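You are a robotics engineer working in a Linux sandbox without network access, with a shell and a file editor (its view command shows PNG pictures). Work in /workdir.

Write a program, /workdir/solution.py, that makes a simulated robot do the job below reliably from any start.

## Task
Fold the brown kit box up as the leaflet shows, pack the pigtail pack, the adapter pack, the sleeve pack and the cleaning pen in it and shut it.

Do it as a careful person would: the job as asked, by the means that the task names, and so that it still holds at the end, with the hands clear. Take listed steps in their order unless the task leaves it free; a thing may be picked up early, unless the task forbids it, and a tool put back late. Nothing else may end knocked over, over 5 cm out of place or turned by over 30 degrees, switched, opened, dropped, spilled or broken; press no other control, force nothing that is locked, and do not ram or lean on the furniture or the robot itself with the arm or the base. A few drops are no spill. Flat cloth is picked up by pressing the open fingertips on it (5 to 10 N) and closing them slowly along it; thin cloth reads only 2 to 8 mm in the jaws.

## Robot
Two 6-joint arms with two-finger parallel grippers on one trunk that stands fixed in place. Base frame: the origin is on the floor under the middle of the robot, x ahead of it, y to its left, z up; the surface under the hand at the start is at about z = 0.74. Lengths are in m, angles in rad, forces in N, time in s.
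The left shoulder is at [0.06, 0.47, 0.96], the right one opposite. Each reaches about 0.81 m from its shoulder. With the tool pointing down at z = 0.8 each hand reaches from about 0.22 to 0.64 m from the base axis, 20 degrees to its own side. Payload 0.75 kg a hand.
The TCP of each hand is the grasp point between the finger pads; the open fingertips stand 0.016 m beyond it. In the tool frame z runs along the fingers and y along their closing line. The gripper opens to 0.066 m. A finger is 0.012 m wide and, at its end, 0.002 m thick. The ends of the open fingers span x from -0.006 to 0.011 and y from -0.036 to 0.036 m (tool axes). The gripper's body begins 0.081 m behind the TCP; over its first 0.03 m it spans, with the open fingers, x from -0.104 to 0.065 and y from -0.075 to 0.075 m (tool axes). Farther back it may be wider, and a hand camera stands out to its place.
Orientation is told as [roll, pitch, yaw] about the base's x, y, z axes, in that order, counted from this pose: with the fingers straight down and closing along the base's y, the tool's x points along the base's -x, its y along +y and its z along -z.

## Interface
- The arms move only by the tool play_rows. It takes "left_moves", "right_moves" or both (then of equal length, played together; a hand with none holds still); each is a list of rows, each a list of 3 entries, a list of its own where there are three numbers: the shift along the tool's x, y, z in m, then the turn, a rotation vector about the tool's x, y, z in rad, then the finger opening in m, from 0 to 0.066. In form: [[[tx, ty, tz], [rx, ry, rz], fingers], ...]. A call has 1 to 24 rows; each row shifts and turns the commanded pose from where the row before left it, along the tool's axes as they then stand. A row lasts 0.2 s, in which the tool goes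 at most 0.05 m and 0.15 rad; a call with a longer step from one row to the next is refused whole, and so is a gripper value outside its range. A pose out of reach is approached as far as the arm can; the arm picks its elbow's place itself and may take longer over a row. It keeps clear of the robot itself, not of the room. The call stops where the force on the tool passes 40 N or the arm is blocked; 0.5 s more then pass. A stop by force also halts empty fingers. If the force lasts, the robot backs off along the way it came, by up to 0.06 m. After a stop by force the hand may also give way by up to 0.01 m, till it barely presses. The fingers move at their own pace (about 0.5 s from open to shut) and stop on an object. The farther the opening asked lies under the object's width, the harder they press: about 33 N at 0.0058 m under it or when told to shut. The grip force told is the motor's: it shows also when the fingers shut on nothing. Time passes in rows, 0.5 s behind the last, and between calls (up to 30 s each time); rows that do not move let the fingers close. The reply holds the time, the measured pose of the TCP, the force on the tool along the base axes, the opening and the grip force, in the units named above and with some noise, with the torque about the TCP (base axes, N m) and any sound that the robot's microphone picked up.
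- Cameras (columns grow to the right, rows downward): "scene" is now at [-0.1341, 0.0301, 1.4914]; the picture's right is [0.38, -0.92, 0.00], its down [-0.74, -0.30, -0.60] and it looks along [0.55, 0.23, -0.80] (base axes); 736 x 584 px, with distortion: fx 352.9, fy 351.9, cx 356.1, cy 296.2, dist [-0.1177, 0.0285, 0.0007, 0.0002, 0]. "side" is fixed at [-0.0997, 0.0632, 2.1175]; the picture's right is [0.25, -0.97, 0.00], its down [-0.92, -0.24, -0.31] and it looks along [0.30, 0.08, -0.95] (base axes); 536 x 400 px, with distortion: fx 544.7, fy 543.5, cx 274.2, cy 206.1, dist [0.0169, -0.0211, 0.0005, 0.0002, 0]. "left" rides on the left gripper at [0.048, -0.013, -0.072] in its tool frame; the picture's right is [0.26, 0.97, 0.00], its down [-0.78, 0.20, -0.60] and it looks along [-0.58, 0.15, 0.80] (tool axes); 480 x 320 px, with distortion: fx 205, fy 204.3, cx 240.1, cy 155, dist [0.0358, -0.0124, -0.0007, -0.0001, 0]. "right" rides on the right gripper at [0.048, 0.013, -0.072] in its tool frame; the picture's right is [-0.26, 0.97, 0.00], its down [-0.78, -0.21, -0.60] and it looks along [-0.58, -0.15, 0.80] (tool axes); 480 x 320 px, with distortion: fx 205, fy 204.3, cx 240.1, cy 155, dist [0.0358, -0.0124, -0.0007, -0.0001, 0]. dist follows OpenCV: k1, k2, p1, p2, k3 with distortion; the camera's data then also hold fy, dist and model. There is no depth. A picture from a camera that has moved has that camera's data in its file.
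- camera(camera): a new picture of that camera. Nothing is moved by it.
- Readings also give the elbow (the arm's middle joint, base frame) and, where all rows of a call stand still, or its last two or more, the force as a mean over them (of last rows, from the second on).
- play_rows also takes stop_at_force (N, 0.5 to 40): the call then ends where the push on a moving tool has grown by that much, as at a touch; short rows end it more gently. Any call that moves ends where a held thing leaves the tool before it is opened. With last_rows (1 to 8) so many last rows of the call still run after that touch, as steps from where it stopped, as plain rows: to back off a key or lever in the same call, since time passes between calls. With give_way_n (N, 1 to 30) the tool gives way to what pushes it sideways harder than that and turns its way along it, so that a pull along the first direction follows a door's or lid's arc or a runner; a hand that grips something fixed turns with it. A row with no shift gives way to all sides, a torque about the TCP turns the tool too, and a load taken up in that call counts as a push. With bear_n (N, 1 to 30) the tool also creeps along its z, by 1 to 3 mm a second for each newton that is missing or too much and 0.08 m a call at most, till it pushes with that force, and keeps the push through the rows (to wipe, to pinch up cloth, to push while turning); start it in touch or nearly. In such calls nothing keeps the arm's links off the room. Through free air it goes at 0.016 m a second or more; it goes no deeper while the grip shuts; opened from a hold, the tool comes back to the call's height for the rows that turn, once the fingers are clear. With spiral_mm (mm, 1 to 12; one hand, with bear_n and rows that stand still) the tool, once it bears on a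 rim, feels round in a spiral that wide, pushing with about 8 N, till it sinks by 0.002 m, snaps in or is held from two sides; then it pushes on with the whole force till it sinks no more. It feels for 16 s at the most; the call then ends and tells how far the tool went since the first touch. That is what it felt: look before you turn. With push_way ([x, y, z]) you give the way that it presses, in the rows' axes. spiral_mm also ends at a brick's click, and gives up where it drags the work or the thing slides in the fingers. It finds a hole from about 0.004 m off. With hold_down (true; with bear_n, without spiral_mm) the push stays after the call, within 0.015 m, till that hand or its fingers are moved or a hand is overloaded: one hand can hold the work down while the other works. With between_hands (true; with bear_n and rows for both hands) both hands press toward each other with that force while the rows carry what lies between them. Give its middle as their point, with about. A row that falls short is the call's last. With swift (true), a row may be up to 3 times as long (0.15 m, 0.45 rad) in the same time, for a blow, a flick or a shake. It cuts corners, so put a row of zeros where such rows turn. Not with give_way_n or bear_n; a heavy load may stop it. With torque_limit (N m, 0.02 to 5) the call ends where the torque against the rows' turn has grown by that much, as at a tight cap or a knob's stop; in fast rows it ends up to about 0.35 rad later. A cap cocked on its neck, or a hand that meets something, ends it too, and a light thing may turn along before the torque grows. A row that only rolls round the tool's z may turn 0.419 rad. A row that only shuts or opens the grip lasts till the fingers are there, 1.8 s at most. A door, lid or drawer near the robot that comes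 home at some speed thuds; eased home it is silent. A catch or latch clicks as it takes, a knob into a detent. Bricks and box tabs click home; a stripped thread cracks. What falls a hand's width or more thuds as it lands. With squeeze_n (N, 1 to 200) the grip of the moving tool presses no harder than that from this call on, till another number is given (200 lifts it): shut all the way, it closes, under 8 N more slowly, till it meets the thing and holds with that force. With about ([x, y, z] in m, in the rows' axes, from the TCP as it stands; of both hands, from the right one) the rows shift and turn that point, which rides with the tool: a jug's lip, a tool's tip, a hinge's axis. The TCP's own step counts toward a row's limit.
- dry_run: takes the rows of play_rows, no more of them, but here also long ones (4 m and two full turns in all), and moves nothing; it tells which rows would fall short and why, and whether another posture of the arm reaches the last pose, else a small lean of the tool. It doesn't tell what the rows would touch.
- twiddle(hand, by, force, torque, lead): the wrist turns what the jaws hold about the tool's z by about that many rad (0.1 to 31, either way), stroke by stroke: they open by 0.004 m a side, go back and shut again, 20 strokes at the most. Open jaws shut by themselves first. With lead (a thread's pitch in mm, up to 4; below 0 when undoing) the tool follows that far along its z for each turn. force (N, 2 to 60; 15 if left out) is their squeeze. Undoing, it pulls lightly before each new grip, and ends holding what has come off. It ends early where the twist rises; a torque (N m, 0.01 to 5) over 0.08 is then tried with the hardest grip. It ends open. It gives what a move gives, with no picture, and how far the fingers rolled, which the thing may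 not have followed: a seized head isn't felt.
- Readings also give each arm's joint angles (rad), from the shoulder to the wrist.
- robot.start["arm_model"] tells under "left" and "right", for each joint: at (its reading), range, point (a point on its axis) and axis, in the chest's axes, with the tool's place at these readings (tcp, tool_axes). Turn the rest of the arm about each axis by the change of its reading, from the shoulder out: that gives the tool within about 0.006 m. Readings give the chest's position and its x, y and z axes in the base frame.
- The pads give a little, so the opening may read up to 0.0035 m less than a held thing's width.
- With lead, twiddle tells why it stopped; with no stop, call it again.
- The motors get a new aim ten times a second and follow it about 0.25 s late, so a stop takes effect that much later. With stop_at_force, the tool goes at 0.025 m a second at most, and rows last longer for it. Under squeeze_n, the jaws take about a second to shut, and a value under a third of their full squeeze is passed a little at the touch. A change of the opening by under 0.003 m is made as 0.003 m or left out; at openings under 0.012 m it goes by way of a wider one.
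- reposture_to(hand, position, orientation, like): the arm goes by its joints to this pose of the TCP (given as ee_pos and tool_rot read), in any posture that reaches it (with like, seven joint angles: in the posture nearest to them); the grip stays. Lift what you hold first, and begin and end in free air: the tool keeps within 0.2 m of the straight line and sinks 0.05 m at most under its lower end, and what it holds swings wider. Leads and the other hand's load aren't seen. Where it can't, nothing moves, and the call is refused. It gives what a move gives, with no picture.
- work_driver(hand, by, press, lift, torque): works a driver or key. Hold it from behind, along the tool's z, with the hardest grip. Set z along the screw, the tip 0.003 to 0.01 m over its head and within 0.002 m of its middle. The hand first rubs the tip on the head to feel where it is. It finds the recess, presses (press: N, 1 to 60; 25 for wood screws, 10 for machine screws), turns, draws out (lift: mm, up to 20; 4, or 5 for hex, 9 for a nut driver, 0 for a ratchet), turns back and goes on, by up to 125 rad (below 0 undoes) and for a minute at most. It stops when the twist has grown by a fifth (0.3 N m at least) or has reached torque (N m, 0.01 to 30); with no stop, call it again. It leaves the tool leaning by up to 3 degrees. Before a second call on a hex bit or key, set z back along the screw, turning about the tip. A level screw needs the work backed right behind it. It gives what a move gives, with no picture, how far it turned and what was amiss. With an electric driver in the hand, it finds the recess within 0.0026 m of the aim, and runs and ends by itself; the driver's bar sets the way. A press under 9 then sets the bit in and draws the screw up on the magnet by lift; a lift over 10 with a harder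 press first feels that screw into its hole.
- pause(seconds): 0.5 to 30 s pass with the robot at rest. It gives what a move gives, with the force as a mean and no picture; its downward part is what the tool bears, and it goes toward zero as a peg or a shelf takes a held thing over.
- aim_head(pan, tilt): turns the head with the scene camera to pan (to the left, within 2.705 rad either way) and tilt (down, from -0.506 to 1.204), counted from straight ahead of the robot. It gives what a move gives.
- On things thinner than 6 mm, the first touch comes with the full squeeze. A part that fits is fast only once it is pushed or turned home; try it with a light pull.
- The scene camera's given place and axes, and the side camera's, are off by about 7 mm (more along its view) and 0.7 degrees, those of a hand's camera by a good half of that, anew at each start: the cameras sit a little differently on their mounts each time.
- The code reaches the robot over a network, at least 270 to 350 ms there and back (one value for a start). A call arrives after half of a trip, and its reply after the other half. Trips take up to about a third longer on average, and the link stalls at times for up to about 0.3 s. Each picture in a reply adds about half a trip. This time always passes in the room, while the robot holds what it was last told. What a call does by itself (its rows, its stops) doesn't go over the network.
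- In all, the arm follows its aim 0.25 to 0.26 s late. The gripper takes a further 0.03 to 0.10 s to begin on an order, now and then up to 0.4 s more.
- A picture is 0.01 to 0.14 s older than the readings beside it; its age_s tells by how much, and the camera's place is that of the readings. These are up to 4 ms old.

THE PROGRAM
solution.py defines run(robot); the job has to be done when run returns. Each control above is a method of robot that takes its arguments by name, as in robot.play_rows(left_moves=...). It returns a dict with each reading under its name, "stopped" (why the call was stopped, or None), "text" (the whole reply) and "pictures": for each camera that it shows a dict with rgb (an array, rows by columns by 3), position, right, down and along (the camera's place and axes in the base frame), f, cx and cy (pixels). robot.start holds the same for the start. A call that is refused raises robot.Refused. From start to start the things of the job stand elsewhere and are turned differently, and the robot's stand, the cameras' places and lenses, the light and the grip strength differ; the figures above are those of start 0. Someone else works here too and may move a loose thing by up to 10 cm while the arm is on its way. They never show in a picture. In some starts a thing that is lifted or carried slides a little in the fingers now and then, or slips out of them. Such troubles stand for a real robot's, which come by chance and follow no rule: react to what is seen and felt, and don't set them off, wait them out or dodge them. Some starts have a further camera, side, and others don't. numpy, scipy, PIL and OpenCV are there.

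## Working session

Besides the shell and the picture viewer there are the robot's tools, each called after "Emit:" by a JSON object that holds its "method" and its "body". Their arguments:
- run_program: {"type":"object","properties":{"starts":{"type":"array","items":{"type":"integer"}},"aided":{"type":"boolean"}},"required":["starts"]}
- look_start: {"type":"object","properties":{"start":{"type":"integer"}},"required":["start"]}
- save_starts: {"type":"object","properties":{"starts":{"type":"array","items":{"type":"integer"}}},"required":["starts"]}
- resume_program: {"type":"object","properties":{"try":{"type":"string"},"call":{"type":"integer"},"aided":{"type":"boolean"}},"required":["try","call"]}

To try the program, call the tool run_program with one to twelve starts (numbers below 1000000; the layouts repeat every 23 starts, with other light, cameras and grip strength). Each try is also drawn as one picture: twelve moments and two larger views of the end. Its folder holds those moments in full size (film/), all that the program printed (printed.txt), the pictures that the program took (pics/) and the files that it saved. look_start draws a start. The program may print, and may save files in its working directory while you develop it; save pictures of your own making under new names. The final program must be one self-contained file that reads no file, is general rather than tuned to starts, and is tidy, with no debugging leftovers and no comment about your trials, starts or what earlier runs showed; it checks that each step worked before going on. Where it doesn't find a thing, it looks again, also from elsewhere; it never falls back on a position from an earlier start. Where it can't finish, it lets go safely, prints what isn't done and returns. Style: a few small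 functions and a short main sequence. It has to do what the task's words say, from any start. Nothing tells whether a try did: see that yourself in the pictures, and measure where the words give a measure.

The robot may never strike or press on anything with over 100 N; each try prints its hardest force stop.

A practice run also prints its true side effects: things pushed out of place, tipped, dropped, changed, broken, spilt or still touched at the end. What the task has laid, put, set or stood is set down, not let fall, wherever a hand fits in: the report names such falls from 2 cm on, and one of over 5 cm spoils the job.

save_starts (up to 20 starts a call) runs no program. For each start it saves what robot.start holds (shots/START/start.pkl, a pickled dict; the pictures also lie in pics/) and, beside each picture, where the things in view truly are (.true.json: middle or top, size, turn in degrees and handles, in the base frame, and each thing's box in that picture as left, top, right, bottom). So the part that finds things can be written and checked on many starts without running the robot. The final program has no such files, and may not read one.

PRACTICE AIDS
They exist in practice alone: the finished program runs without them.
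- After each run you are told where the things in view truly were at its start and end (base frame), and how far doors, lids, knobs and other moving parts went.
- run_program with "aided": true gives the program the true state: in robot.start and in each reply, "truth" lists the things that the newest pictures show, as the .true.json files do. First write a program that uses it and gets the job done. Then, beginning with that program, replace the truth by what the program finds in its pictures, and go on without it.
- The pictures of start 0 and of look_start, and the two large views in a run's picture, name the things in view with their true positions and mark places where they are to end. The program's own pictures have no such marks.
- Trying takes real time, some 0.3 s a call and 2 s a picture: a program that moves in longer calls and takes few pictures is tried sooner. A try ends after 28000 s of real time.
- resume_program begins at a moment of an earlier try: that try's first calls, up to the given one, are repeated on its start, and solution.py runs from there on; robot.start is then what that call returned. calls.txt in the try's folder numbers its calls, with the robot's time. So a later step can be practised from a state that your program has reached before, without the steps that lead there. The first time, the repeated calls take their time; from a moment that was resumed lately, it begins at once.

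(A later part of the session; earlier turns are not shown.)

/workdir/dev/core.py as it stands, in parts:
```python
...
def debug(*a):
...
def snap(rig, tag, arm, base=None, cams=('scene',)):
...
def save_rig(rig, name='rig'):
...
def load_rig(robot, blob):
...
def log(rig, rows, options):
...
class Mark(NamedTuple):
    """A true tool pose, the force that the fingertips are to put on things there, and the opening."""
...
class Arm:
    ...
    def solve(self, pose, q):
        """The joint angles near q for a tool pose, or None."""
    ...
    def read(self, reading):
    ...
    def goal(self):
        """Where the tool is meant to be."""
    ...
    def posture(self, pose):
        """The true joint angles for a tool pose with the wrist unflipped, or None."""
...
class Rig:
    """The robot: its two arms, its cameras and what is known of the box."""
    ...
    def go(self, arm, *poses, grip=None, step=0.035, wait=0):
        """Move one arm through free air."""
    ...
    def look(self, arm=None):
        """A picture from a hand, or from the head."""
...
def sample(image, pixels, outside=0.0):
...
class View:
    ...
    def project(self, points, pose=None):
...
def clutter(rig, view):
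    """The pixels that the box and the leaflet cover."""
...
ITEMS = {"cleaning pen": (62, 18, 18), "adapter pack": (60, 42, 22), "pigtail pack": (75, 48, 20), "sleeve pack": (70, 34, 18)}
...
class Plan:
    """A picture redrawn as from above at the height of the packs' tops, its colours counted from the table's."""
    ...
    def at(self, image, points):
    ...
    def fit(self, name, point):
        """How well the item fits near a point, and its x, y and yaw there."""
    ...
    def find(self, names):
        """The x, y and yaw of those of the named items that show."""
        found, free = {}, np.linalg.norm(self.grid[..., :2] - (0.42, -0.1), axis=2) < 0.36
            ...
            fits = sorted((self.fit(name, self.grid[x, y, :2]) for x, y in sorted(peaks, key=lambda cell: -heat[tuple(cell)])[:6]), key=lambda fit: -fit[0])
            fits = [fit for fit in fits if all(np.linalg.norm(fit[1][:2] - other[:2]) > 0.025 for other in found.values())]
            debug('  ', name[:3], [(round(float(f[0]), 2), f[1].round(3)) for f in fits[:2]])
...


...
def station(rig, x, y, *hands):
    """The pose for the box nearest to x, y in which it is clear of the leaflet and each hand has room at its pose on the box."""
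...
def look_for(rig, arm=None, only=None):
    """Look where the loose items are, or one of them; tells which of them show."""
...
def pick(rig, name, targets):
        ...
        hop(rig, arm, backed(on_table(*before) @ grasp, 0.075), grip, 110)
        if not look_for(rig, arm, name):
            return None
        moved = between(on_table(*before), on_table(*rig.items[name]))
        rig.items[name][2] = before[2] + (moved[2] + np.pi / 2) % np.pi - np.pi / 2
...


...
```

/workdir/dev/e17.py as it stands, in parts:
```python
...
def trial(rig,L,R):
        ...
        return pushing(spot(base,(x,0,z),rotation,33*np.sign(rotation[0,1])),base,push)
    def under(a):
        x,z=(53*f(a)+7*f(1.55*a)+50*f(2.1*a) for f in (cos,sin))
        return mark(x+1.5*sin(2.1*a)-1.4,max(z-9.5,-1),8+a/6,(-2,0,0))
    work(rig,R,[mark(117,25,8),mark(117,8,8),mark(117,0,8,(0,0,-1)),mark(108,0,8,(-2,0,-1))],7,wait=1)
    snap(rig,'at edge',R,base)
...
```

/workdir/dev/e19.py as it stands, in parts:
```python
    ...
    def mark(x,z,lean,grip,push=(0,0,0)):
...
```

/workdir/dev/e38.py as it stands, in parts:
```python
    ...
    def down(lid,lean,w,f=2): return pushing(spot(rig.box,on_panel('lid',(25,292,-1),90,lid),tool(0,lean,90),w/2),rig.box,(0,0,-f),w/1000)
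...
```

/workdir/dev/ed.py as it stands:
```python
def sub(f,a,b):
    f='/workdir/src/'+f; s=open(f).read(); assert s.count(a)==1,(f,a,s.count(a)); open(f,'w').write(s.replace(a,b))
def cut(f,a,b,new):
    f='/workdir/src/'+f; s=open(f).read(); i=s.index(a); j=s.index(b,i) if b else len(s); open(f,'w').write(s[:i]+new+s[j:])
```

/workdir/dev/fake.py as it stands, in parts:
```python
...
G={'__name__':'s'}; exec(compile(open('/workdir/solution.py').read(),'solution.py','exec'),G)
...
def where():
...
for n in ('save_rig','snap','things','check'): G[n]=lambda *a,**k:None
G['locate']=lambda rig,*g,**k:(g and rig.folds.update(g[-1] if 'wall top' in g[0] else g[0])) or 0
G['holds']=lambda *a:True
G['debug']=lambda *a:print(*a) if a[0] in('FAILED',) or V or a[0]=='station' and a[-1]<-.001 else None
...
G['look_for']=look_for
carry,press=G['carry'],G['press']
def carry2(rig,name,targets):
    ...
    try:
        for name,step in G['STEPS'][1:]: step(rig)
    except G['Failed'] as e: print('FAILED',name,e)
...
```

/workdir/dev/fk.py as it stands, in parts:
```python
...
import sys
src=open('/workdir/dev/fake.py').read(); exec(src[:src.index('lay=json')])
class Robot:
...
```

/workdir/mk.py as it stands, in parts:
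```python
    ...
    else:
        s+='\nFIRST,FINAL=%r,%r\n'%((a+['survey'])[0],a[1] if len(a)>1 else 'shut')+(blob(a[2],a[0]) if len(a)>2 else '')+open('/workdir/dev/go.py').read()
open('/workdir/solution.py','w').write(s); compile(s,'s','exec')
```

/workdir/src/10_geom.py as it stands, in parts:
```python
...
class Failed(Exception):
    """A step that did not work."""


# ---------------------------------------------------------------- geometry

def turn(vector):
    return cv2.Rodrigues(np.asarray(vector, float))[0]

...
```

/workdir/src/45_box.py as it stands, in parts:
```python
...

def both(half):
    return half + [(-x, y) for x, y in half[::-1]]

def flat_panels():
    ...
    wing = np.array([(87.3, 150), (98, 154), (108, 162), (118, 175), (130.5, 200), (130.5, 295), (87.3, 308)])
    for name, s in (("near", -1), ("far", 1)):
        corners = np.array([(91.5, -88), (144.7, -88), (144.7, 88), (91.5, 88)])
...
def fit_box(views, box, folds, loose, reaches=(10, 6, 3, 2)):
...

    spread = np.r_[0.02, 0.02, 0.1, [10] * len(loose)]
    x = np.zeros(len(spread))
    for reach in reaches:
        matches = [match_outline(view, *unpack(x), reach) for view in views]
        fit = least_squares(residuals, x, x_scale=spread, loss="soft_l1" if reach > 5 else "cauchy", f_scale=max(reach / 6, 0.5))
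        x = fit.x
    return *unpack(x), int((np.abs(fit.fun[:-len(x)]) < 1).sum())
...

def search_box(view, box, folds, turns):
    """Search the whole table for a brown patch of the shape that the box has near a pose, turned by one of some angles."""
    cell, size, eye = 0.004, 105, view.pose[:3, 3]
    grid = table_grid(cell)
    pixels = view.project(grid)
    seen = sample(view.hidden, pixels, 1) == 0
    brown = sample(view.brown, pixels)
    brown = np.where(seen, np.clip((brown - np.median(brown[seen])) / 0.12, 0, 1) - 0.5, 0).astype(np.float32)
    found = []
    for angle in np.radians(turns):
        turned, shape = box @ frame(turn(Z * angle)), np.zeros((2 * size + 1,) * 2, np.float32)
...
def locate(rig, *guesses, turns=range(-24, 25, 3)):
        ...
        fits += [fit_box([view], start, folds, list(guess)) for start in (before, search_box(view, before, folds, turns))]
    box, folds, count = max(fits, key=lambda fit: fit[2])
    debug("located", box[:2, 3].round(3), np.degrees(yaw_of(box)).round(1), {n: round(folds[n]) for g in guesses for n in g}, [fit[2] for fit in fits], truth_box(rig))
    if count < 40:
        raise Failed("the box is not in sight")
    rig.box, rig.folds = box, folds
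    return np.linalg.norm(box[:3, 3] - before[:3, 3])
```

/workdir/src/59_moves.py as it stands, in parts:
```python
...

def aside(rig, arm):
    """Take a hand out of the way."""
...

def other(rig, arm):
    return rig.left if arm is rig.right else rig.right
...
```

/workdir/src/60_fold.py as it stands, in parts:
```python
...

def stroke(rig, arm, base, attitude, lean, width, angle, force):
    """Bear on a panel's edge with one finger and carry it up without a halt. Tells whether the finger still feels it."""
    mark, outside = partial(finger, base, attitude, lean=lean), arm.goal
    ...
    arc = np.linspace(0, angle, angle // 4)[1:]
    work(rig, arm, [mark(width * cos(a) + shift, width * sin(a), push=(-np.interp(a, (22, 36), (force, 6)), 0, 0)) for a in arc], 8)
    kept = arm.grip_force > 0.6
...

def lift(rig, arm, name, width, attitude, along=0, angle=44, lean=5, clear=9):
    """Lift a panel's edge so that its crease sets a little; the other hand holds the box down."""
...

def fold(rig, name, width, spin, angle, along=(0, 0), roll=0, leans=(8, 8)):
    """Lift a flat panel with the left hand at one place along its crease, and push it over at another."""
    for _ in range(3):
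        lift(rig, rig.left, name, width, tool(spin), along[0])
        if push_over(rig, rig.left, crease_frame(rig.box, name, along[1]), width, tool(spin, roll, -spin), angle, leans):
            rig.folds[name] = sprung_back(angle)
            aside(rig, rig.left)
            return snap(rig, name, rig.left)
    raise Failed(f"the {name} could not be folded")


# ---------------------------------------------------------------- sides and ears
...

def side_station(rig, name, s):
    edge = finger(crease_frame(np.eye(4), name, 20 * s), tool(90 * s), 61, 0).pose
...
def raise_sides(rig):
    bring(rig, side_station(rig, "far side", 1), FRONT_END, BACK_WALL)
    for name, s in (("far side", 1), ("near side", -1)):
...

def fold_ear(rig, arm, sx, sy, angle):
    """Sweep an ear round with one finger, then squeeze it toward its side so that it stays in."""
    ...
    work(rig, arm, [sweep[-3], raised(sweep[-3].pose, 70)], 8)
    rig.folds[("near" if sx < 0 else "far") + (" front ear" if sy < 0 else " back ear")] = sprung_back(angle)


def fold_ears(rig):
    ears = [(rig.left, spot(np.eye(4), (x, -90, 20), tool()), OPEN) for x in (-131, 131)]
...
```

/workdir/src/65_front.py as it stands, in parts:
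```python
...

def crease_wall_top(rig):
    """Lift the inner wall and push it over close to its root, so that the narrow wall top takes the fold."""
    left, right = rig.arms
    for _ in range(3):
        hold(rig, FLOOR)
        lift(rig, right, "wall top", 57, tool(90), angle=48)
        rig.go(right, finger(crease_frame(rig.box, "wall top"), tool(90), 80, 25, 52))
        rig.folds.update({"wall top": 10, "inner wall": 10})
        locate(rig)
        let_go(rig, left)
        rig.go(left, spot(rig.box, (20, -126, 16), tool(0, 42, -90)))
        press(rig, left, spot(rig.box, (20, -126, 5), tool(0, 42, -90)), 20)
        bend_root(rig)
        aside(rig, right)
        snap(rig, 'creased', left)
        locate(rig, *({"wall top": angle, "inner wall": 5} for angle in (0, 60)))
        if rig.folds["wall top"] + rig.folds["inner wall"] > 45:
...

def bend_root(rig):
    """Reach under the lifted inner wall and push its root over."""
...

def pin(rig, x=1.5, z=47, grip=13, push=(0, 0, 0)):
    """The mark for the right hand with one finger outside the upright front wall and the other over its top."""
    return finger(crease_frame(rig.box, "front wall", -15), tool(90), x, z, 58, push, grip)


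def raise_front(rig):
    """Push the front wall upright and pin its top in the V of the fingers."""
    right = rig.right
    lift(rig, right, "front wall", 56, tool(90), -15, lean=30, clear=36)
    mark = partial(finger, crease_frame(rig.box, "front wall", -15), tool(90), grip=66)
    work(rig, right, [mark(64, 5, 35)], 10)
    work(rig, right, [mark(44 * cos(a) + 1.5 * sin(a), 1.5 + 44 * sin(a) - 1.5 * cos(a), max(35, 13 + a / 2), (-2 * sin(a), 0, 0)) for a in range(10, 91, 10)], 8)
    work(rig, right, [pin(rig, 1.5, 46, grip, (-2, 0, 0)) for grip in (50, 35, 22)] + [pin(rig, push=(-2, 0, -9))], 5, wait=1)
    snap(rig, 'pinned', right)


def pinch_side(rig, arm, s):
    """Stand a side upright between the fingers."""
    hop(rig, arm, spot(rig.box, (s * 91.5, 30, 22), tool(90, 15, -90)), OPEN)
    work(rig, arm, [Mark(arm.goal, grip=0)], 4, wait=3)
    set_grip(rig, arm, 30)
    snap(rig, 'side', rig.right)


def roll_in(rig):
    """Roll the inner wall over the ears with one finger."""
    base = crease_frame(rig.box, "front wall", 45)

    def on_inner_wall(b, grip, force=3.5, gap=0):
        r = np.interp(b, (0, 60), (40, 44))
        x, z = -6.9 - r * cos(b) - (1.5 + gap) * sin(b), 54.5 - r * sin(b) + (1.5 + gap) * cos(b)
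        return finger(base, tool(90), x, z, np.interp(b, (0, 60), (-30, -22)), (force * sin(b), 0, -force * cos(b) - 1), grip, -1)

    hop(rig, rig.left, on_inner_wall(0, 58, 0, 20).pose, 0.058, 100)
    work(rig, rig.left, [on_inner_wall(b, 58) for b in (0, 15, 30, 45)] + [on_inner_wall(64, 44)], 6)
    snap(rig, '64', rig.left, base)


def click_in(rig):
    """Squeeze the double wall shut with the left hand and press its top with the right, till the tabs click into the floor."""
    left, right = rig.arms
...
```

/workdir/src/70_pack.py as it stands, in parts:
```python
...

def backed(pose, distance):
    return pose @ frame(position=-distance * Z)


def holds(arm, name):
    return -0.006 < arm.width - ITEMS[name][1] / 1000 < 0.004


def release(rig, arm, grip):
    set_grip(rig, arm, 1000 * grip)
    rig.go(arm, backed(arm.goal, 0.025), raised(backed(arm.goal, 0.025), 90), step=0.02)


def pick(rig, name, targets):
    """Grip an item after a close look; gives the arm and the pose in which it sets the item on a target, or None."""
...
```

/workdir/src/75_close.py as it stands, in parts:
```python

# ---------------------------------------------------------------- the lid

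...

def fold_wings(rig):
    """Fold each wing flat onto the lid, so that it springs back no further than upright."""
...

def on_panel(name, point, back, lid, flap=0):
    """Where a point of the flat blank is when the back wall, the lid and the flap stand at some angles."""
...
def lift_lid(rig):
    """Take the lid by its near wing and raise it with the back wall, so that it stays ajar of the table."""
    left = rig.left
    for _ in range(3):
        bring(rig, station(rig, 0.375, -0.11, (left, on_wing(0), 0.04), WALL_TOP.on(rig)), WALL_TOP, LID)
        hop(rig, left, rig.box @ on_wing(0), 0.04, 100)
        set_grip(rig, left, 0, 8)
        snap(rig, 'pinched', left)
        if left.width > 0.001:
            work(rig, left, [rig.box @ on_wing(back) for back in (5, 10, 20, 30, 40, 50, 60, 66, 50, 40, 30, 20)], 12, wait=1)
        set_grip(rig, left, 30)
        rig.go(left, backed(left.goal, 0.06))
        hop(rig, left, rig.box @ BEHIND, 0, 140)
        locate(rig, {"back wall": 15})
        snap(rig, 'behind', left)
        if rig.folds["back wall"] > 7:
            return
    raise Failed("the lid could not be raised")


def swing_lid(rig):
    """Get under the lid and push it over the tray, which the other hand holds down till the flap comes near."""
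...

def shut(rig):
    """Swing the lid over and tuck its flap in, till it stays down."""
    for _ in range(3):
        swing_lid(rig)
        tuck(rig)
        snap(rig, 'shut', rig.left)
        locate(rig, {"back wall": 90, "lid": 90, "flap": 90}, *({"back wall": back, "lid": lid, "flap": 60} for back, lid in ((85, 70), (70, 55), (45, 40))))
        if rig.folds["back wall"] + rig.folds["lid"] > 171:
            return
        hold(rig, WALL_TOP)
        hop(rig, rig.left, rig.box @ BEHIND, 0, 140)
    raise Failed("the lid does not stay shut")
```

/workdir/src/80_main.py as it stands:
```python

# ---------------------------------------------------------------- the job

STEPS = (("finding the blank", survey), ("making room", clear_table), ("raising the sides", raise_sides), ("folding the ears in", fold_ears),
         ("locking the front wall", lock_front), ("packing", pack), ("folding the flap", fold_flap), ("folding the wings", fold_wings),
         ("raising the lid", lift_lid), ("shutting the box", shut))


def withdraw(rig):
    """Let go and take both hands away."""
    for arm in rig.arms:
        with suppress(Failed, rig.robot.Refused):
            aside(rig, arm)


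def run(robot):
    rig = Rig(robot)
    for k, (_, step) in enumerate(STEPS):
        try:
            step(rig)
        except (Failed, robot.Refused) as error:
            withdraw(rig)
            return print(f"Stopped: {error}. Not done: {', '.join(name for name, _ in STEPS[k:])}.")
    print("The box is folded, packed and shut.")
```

```bash
cd /workdir/dev; python3 - <<'E'
from ed import *
sub('10_geom.py','''    """A step that did not work."""
''','''    """A step that did not work."""


def require(condition, fault):
    if not condition:
        raise Failed(fault)
''')
# ---- moves
sub('59_moves.py','''def aside(rig, arm):''','''def backed(pose, distance):
    return pose @ frame(position=-distance * Z)


def release(rig, arm, grip):
    """Open the fingers and draw them back."""
    let_go(rig, arm)
    set_grip(rig, arm, 1000 * grip)
    rig.go(arm, backed(arm.goal, 0.025), raised(backed(arm.goal, 0.025), 90), step=0.02)


def aside(rig, arm):''')
sub('59_moves.py','''def other(rig, arm):''','''def withdraw(rig):
    """Let go and take both hands away, last the one that holds the box down."""
    for arm in sorted(rig.arms, key=lambda arm: -arm.push[2]):
        with suppress(Failed, rig.robot.Refused):
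            if arm.goal[2, 3] < TABLE + 0.12:
                release(rig, arm, arm.width + 0.02)
        with suppress(Failed, rig.robot.Refused):
            aside(rig, arm)


def other(rig, arm):''')
cut('70_pack.py','def backed(','def holds(','')
cut('70_pack.py','def release(','def pick(','')
# ---- fold
sub('60_fold.py','def stroke(rig, arm, base, attitude, lean, width, angle, force):','def stroke(rig, arm, base, attitude, lean, width, angle, force, push):')
sub('60_fold.py','(force, 6)), 0, 0))','(force, push)), 0, 0))')
sub('60_fold.py','lean=5, clear=9):','lean=5, clear=9, push=6):')
sub('60_fold.py','width, angle, force):\n            return snap','width, angle, force, push):\n            return snap')
cut('60_fold.py','def fold(rig','# ------------------------','''def fold(rig, name, width, spin, angle, along=(0, 0), roll=0, leans=(8, 8)):
    """Lift a flat panel with the left hand at one place along its crease, and push it over at another."""
    lift(rig, rig.left, name, width, tool(spin), along[0])
    felt = push_over(rig, rig.left, crease_frame(rig.box, name, along[1]), width, tool(spin, roll, -spin), angle, leans)
    require(felt, f"the {name} slipped off the finger")
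    rig.folds[name] = sprung_back(angle)
    aside(rig, rig.left)
    snap(rig, name, rig.left)


''')
cut('60_fold.py','def side_station','def fold_ear(','''def side_station(rig, end):
    s = ENDS[end]
    edge = finger(crease_frame(np.eye(4), end + " side", 20 * s), tool(90 * s), 61, 0).pose
    return station(rig, 0.372 - 0.027 * s, 0.195, (rig.left, edge, 0.056), FLOOR_FRONT.on(rig))


def place_blank(rig):
    bring(rig, side_station(rig, "far"), FRONT_END, BACK_WALL)


def raise_side(rig, end):
    s = ENDS[end]
    bring(rig, side_station(rig, end), FLOOR_FRONT, LID)
    fold(rig, end + " side", 53.2, 90 * s, 132, (-20 * s, 20 * s))


''')
sub('60_fold.py','''    rig.folds[("near" if sx < 0 else "far") + (" front ear" if sy < 0 else " back ear")] = sprung_back(angle)
''','')
cut('60_fold.py','def fold_ears(',None,'''def ear_shows(rig, view, name):
    """Whether an ear's top edge draws a line over the floor, as it does once the ear is folded in."""
    edge = np.array([(143, y, 1.5) for y in range(105, 128, 2)]) * (*np.sign(PANELS[name][1]), 1) / 1000
    light, contrasts = np.log(view.colour.sum(2) + 30), []
    for angle in range(50, 106, 3):
        pixels = view.project(place(panel_poses(rig.box, {**rig.folds, name: angle})[name], edge))
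        across = np.arange(-2, 2.1, 0.5)[:, None] * unit(pixels[-1] - pixels[0])[::-1] * (1, -1)
        contrasts.append(np.median(np.ptp(sample(light, pixels[:, None] + across), axis=1)))
    debug('   ear', name, round(max(contrasts), 2))
    return max(contrasts) > 0.35


def fold_ears(rig):
    reach = [(rig.left, spot(np.eye(4), (x, -90, 20), tool()), OPEN) for x in (-131, 131)]
    bring(rig, station(rig, 0.36, 0.195, FRONT_END.on(rig), *reach), FRONT_END, LID)
    ears = {f"{end} {part} ear": angle for part, angle in (("front", 122), ("back", 170)) for end in ENDS}
    for name, angle in ears.items():
        locate(rig)
        fold_ear(rig, rig.left, *np.sign(PANELS[name][1]), angle)
        rig.folds[name] = sprung_back(angle)
    withdraw(rig)
    snap(rig, 'ears', rig.left)
    locate(rig)
    view = rig.look()
    require(all(ear_shows(rig, view, name) for name in ears), "an ear is not folded in")
''')
sub('45_box.py','def both(half):','ENDS = {"near": -1, "far": 1}\n\n\ndef both(half):')
sub('45_box.py','for name, s in (("near", -1), ("far", 1)):','for name, s in ENDS.items():')
sub('70_pack.py','side_station(rig, "far side", 1)','side_station(rig, "far")')
# ---- front
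cut('65_front.py','def crease_wall_top','def bend_root','''def lift_inner_wall(rig):
    """Lift the inner wall till it stays ajar; the three panels in a row give way, so it takes a firm push."""
    for push in (10, 12, 14):
        lift(rig, rig.right, "wall top", 57, tool(90), angle=48, push=push)
        rig.go(rig.right, finger(crease_frame(rig.box, "wall top"), tool(90), 80, 25, 52))
        locate(rig, {"wall top": 10})
        if rig.folds["wall top"] > 7:
            return
    raise Failed("the inner wall does not stay lifted")


''')
cut('65_front.py','def pin(','def pin(','''def crease_wall_top(rig):
    """Lift the inner wall and push it over close to its root, so that the narrow wall top takes the fold."""
    left, right = rig.arms
    hold(rig, FLOOR)
    lift_inner_wall(rig)
    let_go(rig, left)
    rig.go(left, spot(rig.box, (20, -126, 16), tool(0, 42, -90)))
    press(rig, left, spot(rig.box, (20, -126, 5), tool(0, 42, -90)), 20)
    bend_root(rig)
    aside(rig, right)
    snap(rig, 'creased', left)
    locate(rig, {"wall top": 10}, {"wall top": 60})
    require(rig.folds["wall top"] > 45, "the wall top is not creased")


''')
cut('65_front.py','def pin(','def roll_in','''def pin(rig, x=1.5, z=47, grip=13, push=(0, 0, 0)):
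    """The mark for the right hand with one finger outside the upright front wall and the other over its top."""
    return finger(crease_frame(rig.box, "front wall", -15), tool(90), x, z, 58, push, grip)


def front_angle(rig):
    """Look how far the front wall stands up."""
    locate(rig, *({"front wall": wall, "inner wall": inner} for wall, inner in ((0, 0), (20, 0), (45, 0), (45, 45))))
    return rig.folds["front wall"]


def raise_front(rig):
    """Push the front wall upright, open the fingers over its top and pin that in their V."""
    right = rig.right

    def under(a):
        x, z = 44 * cos(a) + 1.5 * sin(a), 1.5 + 44 * sin(a) - 1.5 * cos(a)
        return finger(crease_frame(rig.box, "front wall", -15), tool(90), x, z, 50 + a / 11, (-a / 20, 0, 0), max(0, a - 56))

    if front_angle(rig) < 10:
        lift(rig, right, "front wall", 56, tool(90), -15, lean=30, clear=36)
    hop(rig, right, backed(under(10).pose, 0.025) @ frame(position=0.03 * under(10).pose[:3, :3].T @ -rig.box[:3, 1]), 0, 100)
    require(front_angle(rig) > 10, "the front wall does not stay lifted")
    work(rig, right, [finger(crease_frame(rig.box, "front wall", -15), tool(90), 64, 4, 50, grip=0)] + [under(a) for a in range(10, 91, 10)], 8, wait=1)
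    snap(rig, 'raised', right)
    work(rig, right, [pin(rig, 1.5, 46, 22, (-3, 0, 0)), pin(rig, push=(-2, 0, -9))], 5, wait=1)
    snap(rig, 'pinned gf %.1f' % right.grip_force, right)
    require(right.width < 0.02 and right.grip_force > 1.5, "the front wall is not pinned")


def pinch_side(rig, end):
    """Stand a side upright between the fingers, so that its ear drops behind the front wall."""
    left = rig.left
    hop(rig, left, spot(rig.box, (ENDS[end] * 91.5, 30, 22), tool(90, 15, -90)), OPEN)
    work(rig, left, [Mark(left.goal, grip=0)], 4, wait=3)
    require(0.001 < left.width < 0.006, f"the {end} side is not between the fingers")
    set_grip(rig, left, 30)
    snap(rig, 'side', rig.right)


''')
cut('65_front.py','def click_in',None,'''def squeeze_wall(rig):
    """Squeeze the double wall shut; where its tabs stick on the floor, lifting it a little frees them."""
    left, pose = rig.left, rig.left.pose
    for up in (-2, 4, 8):
        work(rig, left, [Mark(pose, up * Z, 0.01)], 3, wait=3)
        debug('   squeezed', up, left.width, left.grip_force)
        if left.width < 0.02:
            break
    work(rig, left, [Mark(pose, -3 * Z)], 3)
    require(left.width < 0.02, "the inner wall does not go in")
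    work(rig, left, [Mark(left.pose, -4 * Z, left.width)], 3, wait=1)
    rig.box = rig.box @ frame(position=Y * (place(np.linalg.solve(rig.box, left.pose), Z * TIP)[1] + 0.0905))
    snap(rig, 'eased gf %.1f' % left.grip_force, left)


def click_in(rig):
    """Hold the double wall shut with the left hand and press its top with the right, till the tabs click into the floor."""
    right = rig.right
    for force in (20, 24, 24):
        work(rig, right, [pin(rig), pin(rig, 7, 50, 26)], 5)
        squeeze_wall(rig)
        work(rig, right, [pin(rig, grip=20, push=(-3, 0, 0)), pin(rig, push=(-3, 0, -force))], 5, wait=2)
        snap(rig, 'pressed', right)
        if "click" in rig.heard:
            return
    raise Failed("the tabs did not click into the floor")


def lock_front(rig):
    """Raise the front wall, roll the inner wall in and press its tabs into the floor."""
    hold(rig, FLOOR)
    raise_front(rig)
    for end in ENDS:
        pinch_side(rig, end)
    roll_in(rig)
    click_in(rig)
    withdraw(rig)
    snap(rig, 'rolled', rig.left)
    rig.folds.update(TRAY)
    locate(rig, {"front wall": 90}, {"front wall": 50})
    require(rig.folds["front wall"] > 75, "the front wall does not stay up")
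    rig.folds.update(TRAY)
''')
sub('65_front.py','''    hop(rig, right, backed(under(10).pose, 0.025) @ frame(position=0.03 * under(10).pose[:3, :3].T @ -rig.box[:3, 1]), 0, 100)
''','''    hop(rig, right, mark(95, 12).pose, 0, 100)
''')
sub('65_front.py','''    def under(a):
        x, z = 44 * cos(a) + 1.5 * sin(a), 1.5 + 44 * sin(a) - 1.5 * cos(a)
        return finger(crease_frame(rig.box, "front wall", -15), tool(90), x, z, 50 + a / 11, (-a / 20, 0, 0), max(0, a - 56))
''','''    def mark(x, z, a=0):
        return finger(crease_frame(rig.box, "front wall", -15), tool(90), x, z, 50 + a / 11, (-a / 20, 0, 0), max(0, a - 56))
''')
sub('65_front.py','''    work(rig, right, [finger(crease_frame(rig.box, "front wall", -15), tool(90), 64, 4, 50, grip=0)] + [under(a) for a in range(10, 91, 10)], 8, wait=1)
''','''    arc = [mark(44 * cos(a) + 1.5 * sin(a), 1.5 + 44 * sin(a) - 1.5 * cos(a), a) for a in range(10, 91, 10)]
    work(rig, right, [mark(64, 4)] + arc, 8, wait=1)
''')
# ---- wings
cut('75_close.py','def fold_wings','def on_panel','''def fold_wing(rig, end):
    """Fold a wing flat onto the lid, so that it springs back no further than upright."""
    s = ENDS[end]
    edge = finger(crease_frame(np.eye(4), end + " wing", 10 * s), tool(90 * s), 51, 0).pose
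    bring(rig, station(rig, 0.374 - 0.014 * s, -0.11, (rig.left, edge, 0.056), on_lid(-35 * s).on(rig)), on_lid(-35 * s))
    fold(rig, end + " wing", 43.2, 90 * s, 178, (10 * s, 22 * s), 30)


''')
cut('75_close.py','    left = rig.left\n    for _ in range(3):','def swing_lid','''    left = rig.left
    bring(rig, station(rig, 0.375, -0.11, (left, on_wing(0), 0.04), WALL_TOP.on(rig)), WALL_TOP, LID)
    hop(rig, left, rig.box @ on_wing(0), 0.04, 100)
    set_grip(rig, left, 0, 8)
    snap(rig, 'pinched', left)
    require(left.width > 0.001, "the wing is not between the fingers")
    work(rig, left, [rig.box @ on_wing(back) for back in (5, 10, 20, 30, 40, 50, 60, 66, 50, 40, 30, 20)], 12, wait=1)
    set_grip(rig, left, 30)
    rig.go(left, backed(left.goal, 0.06))
    hop(rig, left, rig.box @ BEHIND, 0, 140)
    locate(rig, {"back wall": 15})
    snap(rig, 'behind', left)
    require(rig.folds["back wall"] > 7, "the lid does not stay raised")


''')
cut('75_close.py','def shut(',None,'''def shut(rig):
    """Swing the lid over and tuck its flap in."""
    if not rig.right.push.any():
        hold(rig, WALL_TOP)
        hop(rig, rig.left, rig.box @ BEHIND, 0, 140)
    swing_lid(rig)
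    tuck(rig)
    snap(rig, 'shut', rig.left)
    locate(rig, {"back wall": 90, "lid": 90, "flap": 90}, *({"back wall": back, "lid": lid, "flap": 60} for back, lid in ((85, 70), (70, 55), (45, 40))))
    require(rig.folds["back wall"] + rig.folds["lid"] > 171, "the lid does not stay shut")
''')
open('/workdir/src/80_main.py','w').write('''

# ---------------------------------------------------------------- the job

STEPS = {
    "find the blank": survey,
    "make room": clear_table,
    "place the blank": place_blank,
    "raise the far side": partial(raise_side, end="far"),
    "raise the near side": partial(raise_side, end="near"),
    "fold the ears in": fold_ears,
    "crease the wall top": crease_wall_top,
    "lock the front wall": lock_front,
    "pack the items": pack,
    "fold the flap": fold_flap,
    "fold the far wing": partial(fold_wing, end="far"),
    "fold the near wing": partial(fold_wing, end="near"),
    "raise the lid": lift_lid,
    "shut the box": shut}


def attempt(rig, name):
    """Try a step a few times, with the hands taken away in between. Tells whether it worked."""
    for _ in range(4):
        try:
            STEPS[name](rig)
            return True
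        except (Failed, rig.robot.Refused) as fault:
            debug('FAILED', name, fault, __import__('traceback').format_exc()[-400:] if 'stopped' in str(fault) else '')
            print(f"Could not {name}: {fault}.")
            withdraw(rig)
    return False


def run(robot):
    rig, names = Rig(robot), list(STEPS)
    for k, name in enumerate(names):
        if not attempt(rig, name):
            return print("Not done:", ", ".join(names[k:]))
    print("The box is folded, packed and shut.")
''')
open('/workdir/dev/go.py','w').write('''KEYS = 'survey clear_table place far_side near_side fold_ears crease lock_front pack fold_flap far_wing near_wing lift_lid shut'.split()
def run(robot):
    import traceback
    rig = load_rig(robot, BLOB) if 'BLOB' in globals() else Rig(robot)
    try:
        for key, name in list(zip(KEYS, STEPS))[KEYS.index(FIRST):KEYS.index(FINAL) + 1]:
            debug('=====', key); save_rig(rig, key)
            if not attempt(rig, name): return print('NOT DONE', key)
        save_rig(rig, 'end'); print('done')
    except Exception:
        debug(traceback.format_exc()); print(traceback.format_exc()[-600:])
''')
E
cd ..; python3 - <<'E'
s=open('mk.py').read()
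s=s.replace("(blob(a[2],a[0]) if len(a)>2 else '')","(blob(a[2],(a+[a[0]])[3]) if len(a)>2 else '')")
open('mk.py','w').write(s)
s=open('dev/fake.py').read()
s=s.replace("for name,step in G['STEPS'][1:]: step(rig)","for name,step in list(G['STEPS'].items())[1:]: step(rig)")
s=s.replace("G['holds']=lambda *a:True","G['holds']=G['require']=G['ear_shows']=lambda *a:True\nG['Rig'].look=lambda *a:None")
s=s.replace("g[-1] if 'wall top' in g[0] else g[0]","g[-1] if 'wall top' in g[0] else g[0]")
open('dev/fake.py','w').write(s)
E
sed -n 1,200p src/70_pack.py | head -30
```

```text
# ---------------------------------------------------------------- packing

SLOTS = {"pigtail pack": (-36, -29), "adapter pack": (-38, 46), "sleeve pack": (40, -30), "cleaning pen": (10, 28)}


def look_for(rig, arm=None, only=None):
    """Look where the loose items are, or one of them; tells which of them show."""
    view = rig.look(arm)
    found = Plan(view, clutter(rig, view)).find([name for name in ITEMS if name not in rig.packed])
    found = {name: pose for name, pose in found.items() if only in (None, name)}
    rig.items.update(found)
    return found


def find_items(rig):
    """Look for the loose items with the head, and with a hand for those that the head doesn't see."""
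    for arm in rig.arms:
        aside(rig, arm)
    rig.items = {}
    look_for(rig)
    for x, y, spin in ((0.27, -0.15, 180), (0.27, -0.28, 150), (0.27, 0, -170), (0.45, -0.1, 0), (0.42, -0.25, 0)):
        if len(rig.items) + len(rig.packed) < len(ITEMS):
            rig.go(rig.right, frame(tool(spin, 15, spin + 180), (x, y, 0.96)), wait=1)
            look_for(rig, rig.right)
    debug('items', {n[:3]: p.round(3) for n, p in rig.items.items()})


def plan_carry(rig, name, targets):
```

```bash
cd /workdir/dev; python3 - <<'E'
from ed import *
cut('70_pack.py','def look_for','def plan_carry','''def sight_items(rig, arm=None):
    """How well each loose item fits in a new picture, and its pose."""
    view = rig.look(arm)
    return Plan(view, clutter(rig, view)).find([name for name in ITEMS if name not in rig.packed])


def find_items(rig):
    """Look for the loose items with the head, and from several places with a hand for those that the head doesn't see."""
    for arm in rig.arms:
        aside(rig, arm)
    found = sight_items(rig)
    hidden = [name for name, (score, _) in found.items() if score < 0.3]
    for x, y, spin, lean in ((0.27, -0.15, 180, 15), (0.27, -0.28, 150, 15), (0.27, 0, -170, 15), (0.4, -0.15, 180, 15), (0.4, -0.3, 150, 15)):
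        if any(found[name][0] < 0.45 for name in hidden):
            rig.go(rig.right, frame(tool(spin, lean, spin + 180), (x, y, 0.96)), wait=1)
            closer = sight_items(rig, rig.right)
            found.update({name: closer[name] for name in hidden if closer[name][0] > found[name][0]})
    rig.items = {name: pose for name, (score, pose) in found.items() if score > 0.15}
    debug('items', {n[:3]: p.round(3) for n, p in rig.items.items()})


''')
sub('70_pack.py','''        if not look_for(rig, arm, name):
            return None
''','''        score, rig.items[name] = sight_items(rig, arm)[name]
        if score < 0.15:
            return None
''')
sub('70_pack.py','for x, y, spin, lean in ((0.27, -0.15, 180, 15), (0.27, -0.28, 150, 15), (0.27, 0, -170, 15), (0.4, -0.15, 180, 15), (0.4, -0.3, 150, 15)):','for x, y, spin in ((0.27, -0.15, 180), (0.27, -0.28, 150), (0.27, 0, -170), (0.4, -0.15, 180), (0.4, -0.3, 150)):')
sub('70_pack.py','tool(spin, lean, spin + 180)','tool(spin, 15, spin + 180)')
sub('55_items.py','"""The x, y and yaw of those of the named items that show."""','"""For each of the named items, how well it fits at best, and its x, y and yaw there."""')
cut('55_items.py','            fits = [fit for fit in fits if all(',None,'''            fits = [fit for fit in fits if all(score < 0.3 or np.linalg.norm(fit[1][:2] - pose[:2]) > 0.025 for score, pose in found.values())]
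            debug('  ', name[:3], [(round(float(f[0]), 2), f[1].round(3)) for f in fits[:2]])
            found[name] = score, pose = fits[0] if fits else (0, np.zeros(3))
            if score > 0.3:
                free &= np.linalg.norm(self.grid[..., :2] - pose[:2], axis=2) > 0.035
        return found
''')
s=open('fake.py').read()
a=s.index('def look_for'); b=s.index('carry,press=')
s=s[:a]+"G['sight_items']=lambda rig,arm=None:{n:(1,p.copy()) for n,p in world.items() if n not in rig.packed}\n"+s[b:]
open('fake.py','w').write(s)
E
cd ..; ./mk.py; python3 dev/fake.py 1 3 6 12; cd dev; python3 - <<'E'
import core as C,u,numpy as np
class Robot: start=u.start(3)
rig=C.Rig(Robot())
for x,y,spin in ((0.27, -0.15, 180), (0.27, -0.28, 150), (0.27, 0, -170), (0.4, -0.15, 180), (0.4, -0.3, 150)):
    p=C.frame(C.tool(spin,15,spin+180),(x,y,.96)); print(rig.right.posture(p))
E
```

```text
layout 1 about 709 s adaR cleL sleR pigR (6 s)
layout 3 about 702 s cleR sleR adaR pigR (6 s)
layout 6 about 761 s adaR sleR draw-pig pigR cleR sleR adaR (9 s)
layout 12 about 701 s pigR adaR cleR sleR (6 s)
[ 1.1112  0.0533  1.869  -0.2621  1.1144 -1.9275]
[ 0.9172 -0.2159  2.1717 -0.2838  1.1658 -1.5917]
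[ 1.2384  0.4795  1.2437 -0.2379  1.296  -2.0278]
[ 0.8374  0.2838  1.5506 -0.214   1.1378 -2.2315]
[ 0.5857  0.045   1.8795 -0.2622  1.1118 -1.9289]
```

```bash
cd /workdir/dev; cat > t5.py <<'E'
from t2 import *
G=[{"front wall": wall, "inner wall": inner} for wall, inner in ((0, 0), (20, 0), (45, 0), (45, 45))]
for run,t in (('102_start47',535),('102_start47',420),('102_start47',438),('102_start49',474),('101_start48',449),('101_start48',430)):
    test(run,t,*G)
for run,t in (('102_start47',535),('101_start48',521),('101_start26',540)):
    test(run,t,{"front wall": 90}, {"front wall": 50},f=C.TRAY)
E
python3 t5.py; grep " rolled" ../runs/101_start26/log.txt
```

```text
102_start47 535 located [0.361 0.212] -4.6 {'front wall': 51, 'inner wall': -36} [206, 205, 206, 306, 282, 287, 288, 286] 
102_start47 420 located [0.35  0.187] -2.1 {'front wall': 67, 'inner wall': 5} [187, 187, 187, 187, 210, 213, 206, 205] 
102_start47 438 located [0.35  0.187] -2.1 {'front wall': 67, 'inner wall': 5} [187, 187, 187, 187, 210, 213, 206, 205] 
102_start49 474 located [0.355 0.185] 0.9 {'front wall': 78, 'inner wall': -10} [172, 172, 172, 171, 189, 185, 187, 155] 
101_start48 449 located [0.358 0.189] 0.1 {'front wall': 68, 'inner wall': 37} [195, 185, 195, 195, 206, 208, 209, 209] 
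101_start48 430 located [0.357 0.189] -0.1 {'front wall': 7, 'inner wall': 12} [243, 243, 244, 244, 203, 191, 201, 201] 
102_start47 535 located [0.365 0.212] -3.6 {'front wall': 51} [246, 154, 252, 252] 
101_start48 521 located [0.357 0.189] -2.0 {'front wall': 190} [290, 290, 210, 327] Traceback (most recent call last):
  File "/workdir/dev/t5.py", line 6, in <module>
    test(run,t,{"front wall": 90}, {"front wall": 50},f=C.TRAY)
    ~~~~^^^^^^^^^^^^^^^^^^^^^^^^^^^^^^^^^^^^^^^^^^^^^^^^^^^^^^^
  File "/workdir/dev/t2.py", line 5, in test
    r=Run(run); v,b,f=r.at(t); f.update(over.get('f',{}))
                      ~~~~^^^
  File "/workdir/dev/pv.py", line 20, in at
    t,p=[(a,p) for a,p in s.pics if a>=t-.5 and cam in p][0]
        ~~~~~~~~~~~~~~~~~~~~~~~~~~~~~~~~~~~~~~~~~~~~~~~~~^^^
IndexError: list index out of range
```

```bash
cd /workdir/dev; cat > t5.py <<'E'
from t2 import *
G=[{"front wall": wall, "inner wall": inner} for wall, inner in ((0, 0), (20, 0), (45, 0), (45, 45))]
ims=[]
for run,t,g,f in (('102_start47',535,G,{}),('102_start47',438,G,{}),('101_start48',430,G,{}),('102_start47',535,[{"front wall": 90}, {"front wall": 50}],C.TRAY),('101_start48',521,[{"front wall": 90}, {"front wall": 50}],C.TRAY),('101_start48',521,[{}],C.TRAY)):
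    rig=test(run,t,*g,f=f); v,b,f=Run(run).at(t); ims.append(cv2.resize(overlay(v,rig.box,rig.folds,3),(660,480)))
cv2.imwrite('a.png',np.vstack([np.hstack(ims[:3]),np.hstack(ims[3:6])]))
E
python3 t5.py
```

```text
102_start47 535 located [0.361 0.212] -4.6 {'front wall': 51, 'inner wall': -36} [206, 205, 206, 306, 282, 287, 288, 286] 
102_start47 438 located [0.35  0.187] -2.1 {'front wall': 67, 'inner wall': 5} [187, 187, 187, 187, 210, 213, 206, 205] 
101_start48 430 located [0.357 0.189] -0.1 {'front wall': 7, 'inner wall': 12} [243, 243, 244, 244, 203, 191, 201, 201] 
102_start47 535 located [0.365 0.212] -3.6 {'front wall': 51} [246, 154, 252, 252] 
101_start48 521 located [0.357 0.189] -2.0 {'front wall': 190} [290, 290, 210, 327] 
101_start48 521 located [0.357 0.189] -2.0 {} [291, 291] 
```

View /workdir/dev/a.png

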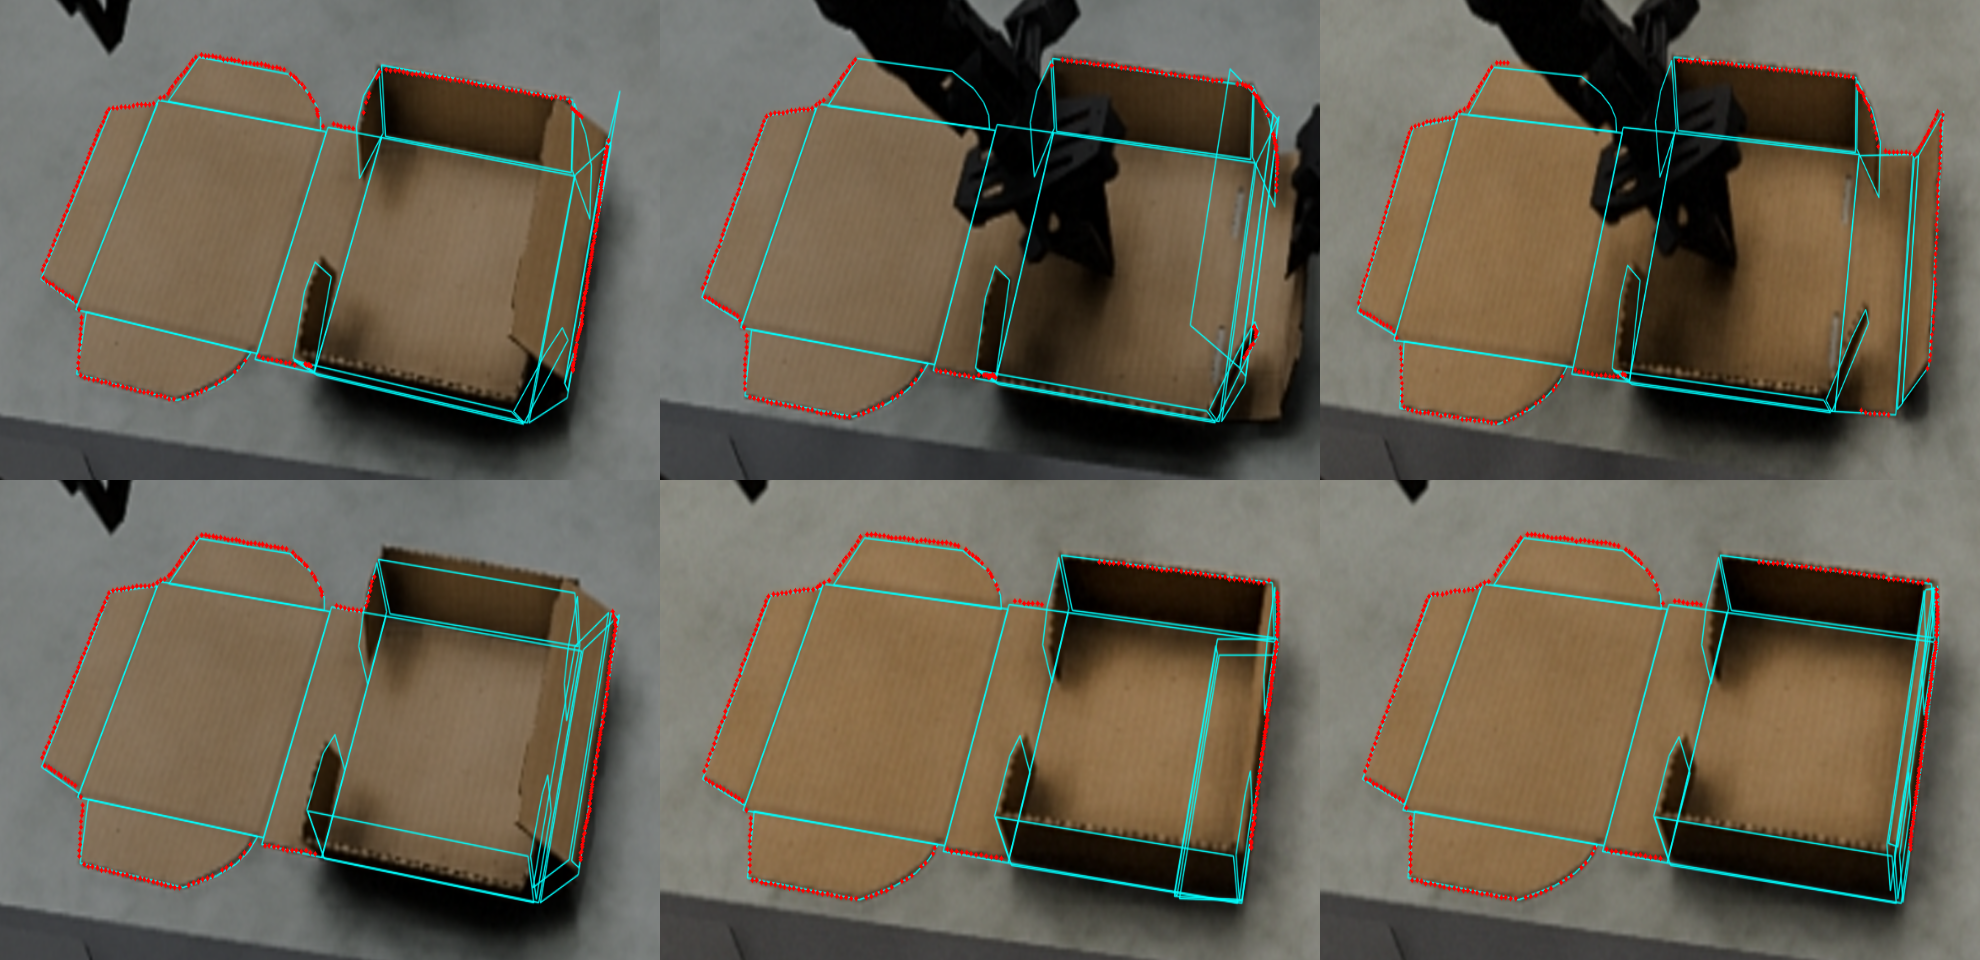

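```bash
cd /workdir/dev; python3 - <<'E'
from ed import *
sub('45_box.py','''        fit = least_squares(residuals, x, x_scale=spread, loss="soft_l1" if reach > 5 else "cauchy", f_scale=max(reach / 6, 0.5))
''','''        fit = least_squares(residuals, x, bounds=(-limit, limit), x_scale=spread, loss="soft_l1" if reach > 5 else "cauchy", f_scale=max(reach / 6, 0.5))
''')
sub('45_box.py','''    spread = np.r_[0.02, 0.02, 0.1, [10] * len(loose)]
''','''    spread, limit = np.r_[0.02, 0.02, 0.1, [10] * len(loose)], np.r_[1, 1, 1, [16] * len(loose)]
''')
sub('45_box.py','''def search_box(view, box, folds, turns):
    """Search the whole table for a brown patch of the shape that the box has near a pose, turned by one of some angles."""
    cell, size, eye = 0.004, 105, view.pose[:3, 3]
    grid = table_grid(cell)
    pixels = view.project(grid)
    seen = sample(view.hidden, pixels, 1) == 0
    brown = sample(view.brown, pixels)
    brown = np.where(seen, np.clip((brown - np.median(brown[seen])) / 0.12, 0, 1) - 0.5, 0).astype(np.float32)
    found = []
''','''def card_map(view):
    """From 0.5 where a pixel is as brown as card to -0.5 where it is like the table, and 0 where it is hidden."""
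    pixels = view.project(table_grid(0.01))
    table = np.median(sample(view.brown, pixels)[sample(view.hidden, pixels, 1) == 0])
    return (np.clip((view.brown - table) / 0.12, 0, 1) - 0.5) * (1 - view.hidden)


def search_box(view, box, folds, turns):
    """Search the whole table for a brown patch of the shape that the box has near a pose, turned by one of some angles."""
    cell, size, eye = 0.004, 105, view.pose[:3, 3]
    grid = table_grid(cell)
    brown, found = sample(card_map(view), view.project(grid)).astype(np.float32), []
''')
sub('45_box.py','''    box, folds, count = max(fits, key=lambda fit: fit[2])
''','''    brown = card_map(view)
    box, folds, count = max(fits, key=lambda fit: fit[2] + (brown * draw_box(view, *fit[:2])).sum() / 2)
''')
sub('45_box.py','[fit[2] for fit in fits], truth_box','[(fit[2], int((brown * draw_box(view, *fit[:2])).sum() / 2)) for fit in fits[::2]], truth_box')
sub('45_box.py','''    if count < 40:
        raise Failed("the box is not in sight")
''','''    require(count >= 40, "the box is not in sight")
''')
E
cd ..; ./mk.py; cd dev; cat > t5.py <<'E'
from t2 import *
G=[{"front wall": wall} for wall in (0,22,48)]
for run,t in (('102_start47',535),('102_start47',438),('102_start49',474),('101_start48',449),('101_start48',430),('102_start49',460)): test(run,t,*G)
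for run,t in (('102_start47',535),('101_start48',521)): test(run,t,{"front wall": 90}, {"front wall": 50},f=C.TRAY)
W=[{"wall top":a} for a in (10,35,60)]
for run,t in (('101_start24',416),('101_start24',494),('101_start48',413),('098_start23',426),('098_start29',456),('101_start24',388),('102_start51',400)): test(run,t,*W,f={"inner wall":0})
test('101_start48',997,{"lid":67,"flap":60},f={"back wall":90})
S=[{"back wall": 90, "lid": 90, "flap": 90}, *({"back wall": back, "lid": lid, "flap": 60} for back, lid in ((85, 70), (70, 55), (45, 40)))]
test('101_start48',1046,*S); test('101_start48',997,*S)
E
python3 t5.py
```

```text
102_start47 535 located [0.36  0.212] -4.7 {'front wall': 51} [(206, 4076), (206, 4296), (274, 4466)] 
102_start47 438 located [0.35  0.187] -2.0 {'front wall': 18} [(184, 4181), (187, 4181), (204, 3965)] 
102_start49 474 located [0.355 0.184] 1.0 {'front wall': 14} [(169, 3341), (171, 3341), (182, 3114)] 
101_start48 449 located [0.358 0.189] 0.2 {'front wall': 15} [(194, 4527), (194, 4527), (200, 4241)] 
101_start48 430 located [0.358 0.189] 0.2 {'front wall': 2} [(236, 4703), (195, 4657), (195, 4130)] 
102_start49 460 located [0.355 0.184] 1.0 {'front wall': 14} [(169, 3341), (171, 3341), (182, 3114)] 
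102_start47 535 located [0.365 0.212] -3.6 {'front wall': 51} [(246, 4084), (252, 4389)] 
101_start48 521 located [0.357 0.189] -2.1 {'front wall': 91} [(290, 4349), (210, 4080)] 
101_start24 416 located [0.362 0.19 ] -1.2 {'wall top': 67} [(185, 2480), (195, 2602), (251, 2664)] 
101_start24 494 located [0.357 0.183] -1.7 {'wall top': 68} [(184, 2487), (185, 2605), (239, 2678)] 
101_start48 413 located [0.362 0.193] 0.6 {'wall top': 65} [(184, 4173), (184, 4341), (237, 4415)] 
098_start23 426 located [0.36  0.192] 1.6 {'wall top': 66} [(164, 3875), (170, 4055), (231, 4164)] 
098_start29 456 located [0.351 0.198] 0.6 {'wall top': 0} [(299, 3989), (212, 3964), (190, 3841)] 
101_start24 388 located [0.362 0.19 ] -1.3 {'wall top': 16} [(250, 2983), (238, 2982), (186, 2898)] 
102_start51 400 located [0.357 0.201] -0.5 {'wall top': 1} [(275, 4032), (200, 4010), (188, 3890)] 
101_start48 997 located [ 0.39  -0.106] 1.1 {'lid': 72, 'flap': 63} [(136, 1157)] 
101_start48 1046 located [ 0.381 -0.108] 0.9 {'back wall': 92, 'lid': 86, 'flap': 68} [(221, 1456), (265, 1372), (189, 844), (155, 725)] 
101_start48 997 located [ 0.39  -0.106] 1.0 {'back wall': 88, 'lid': 74, 'flap': 60} [(81, 926), (133, 1149), (135, 761), (99, 643)] 
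```

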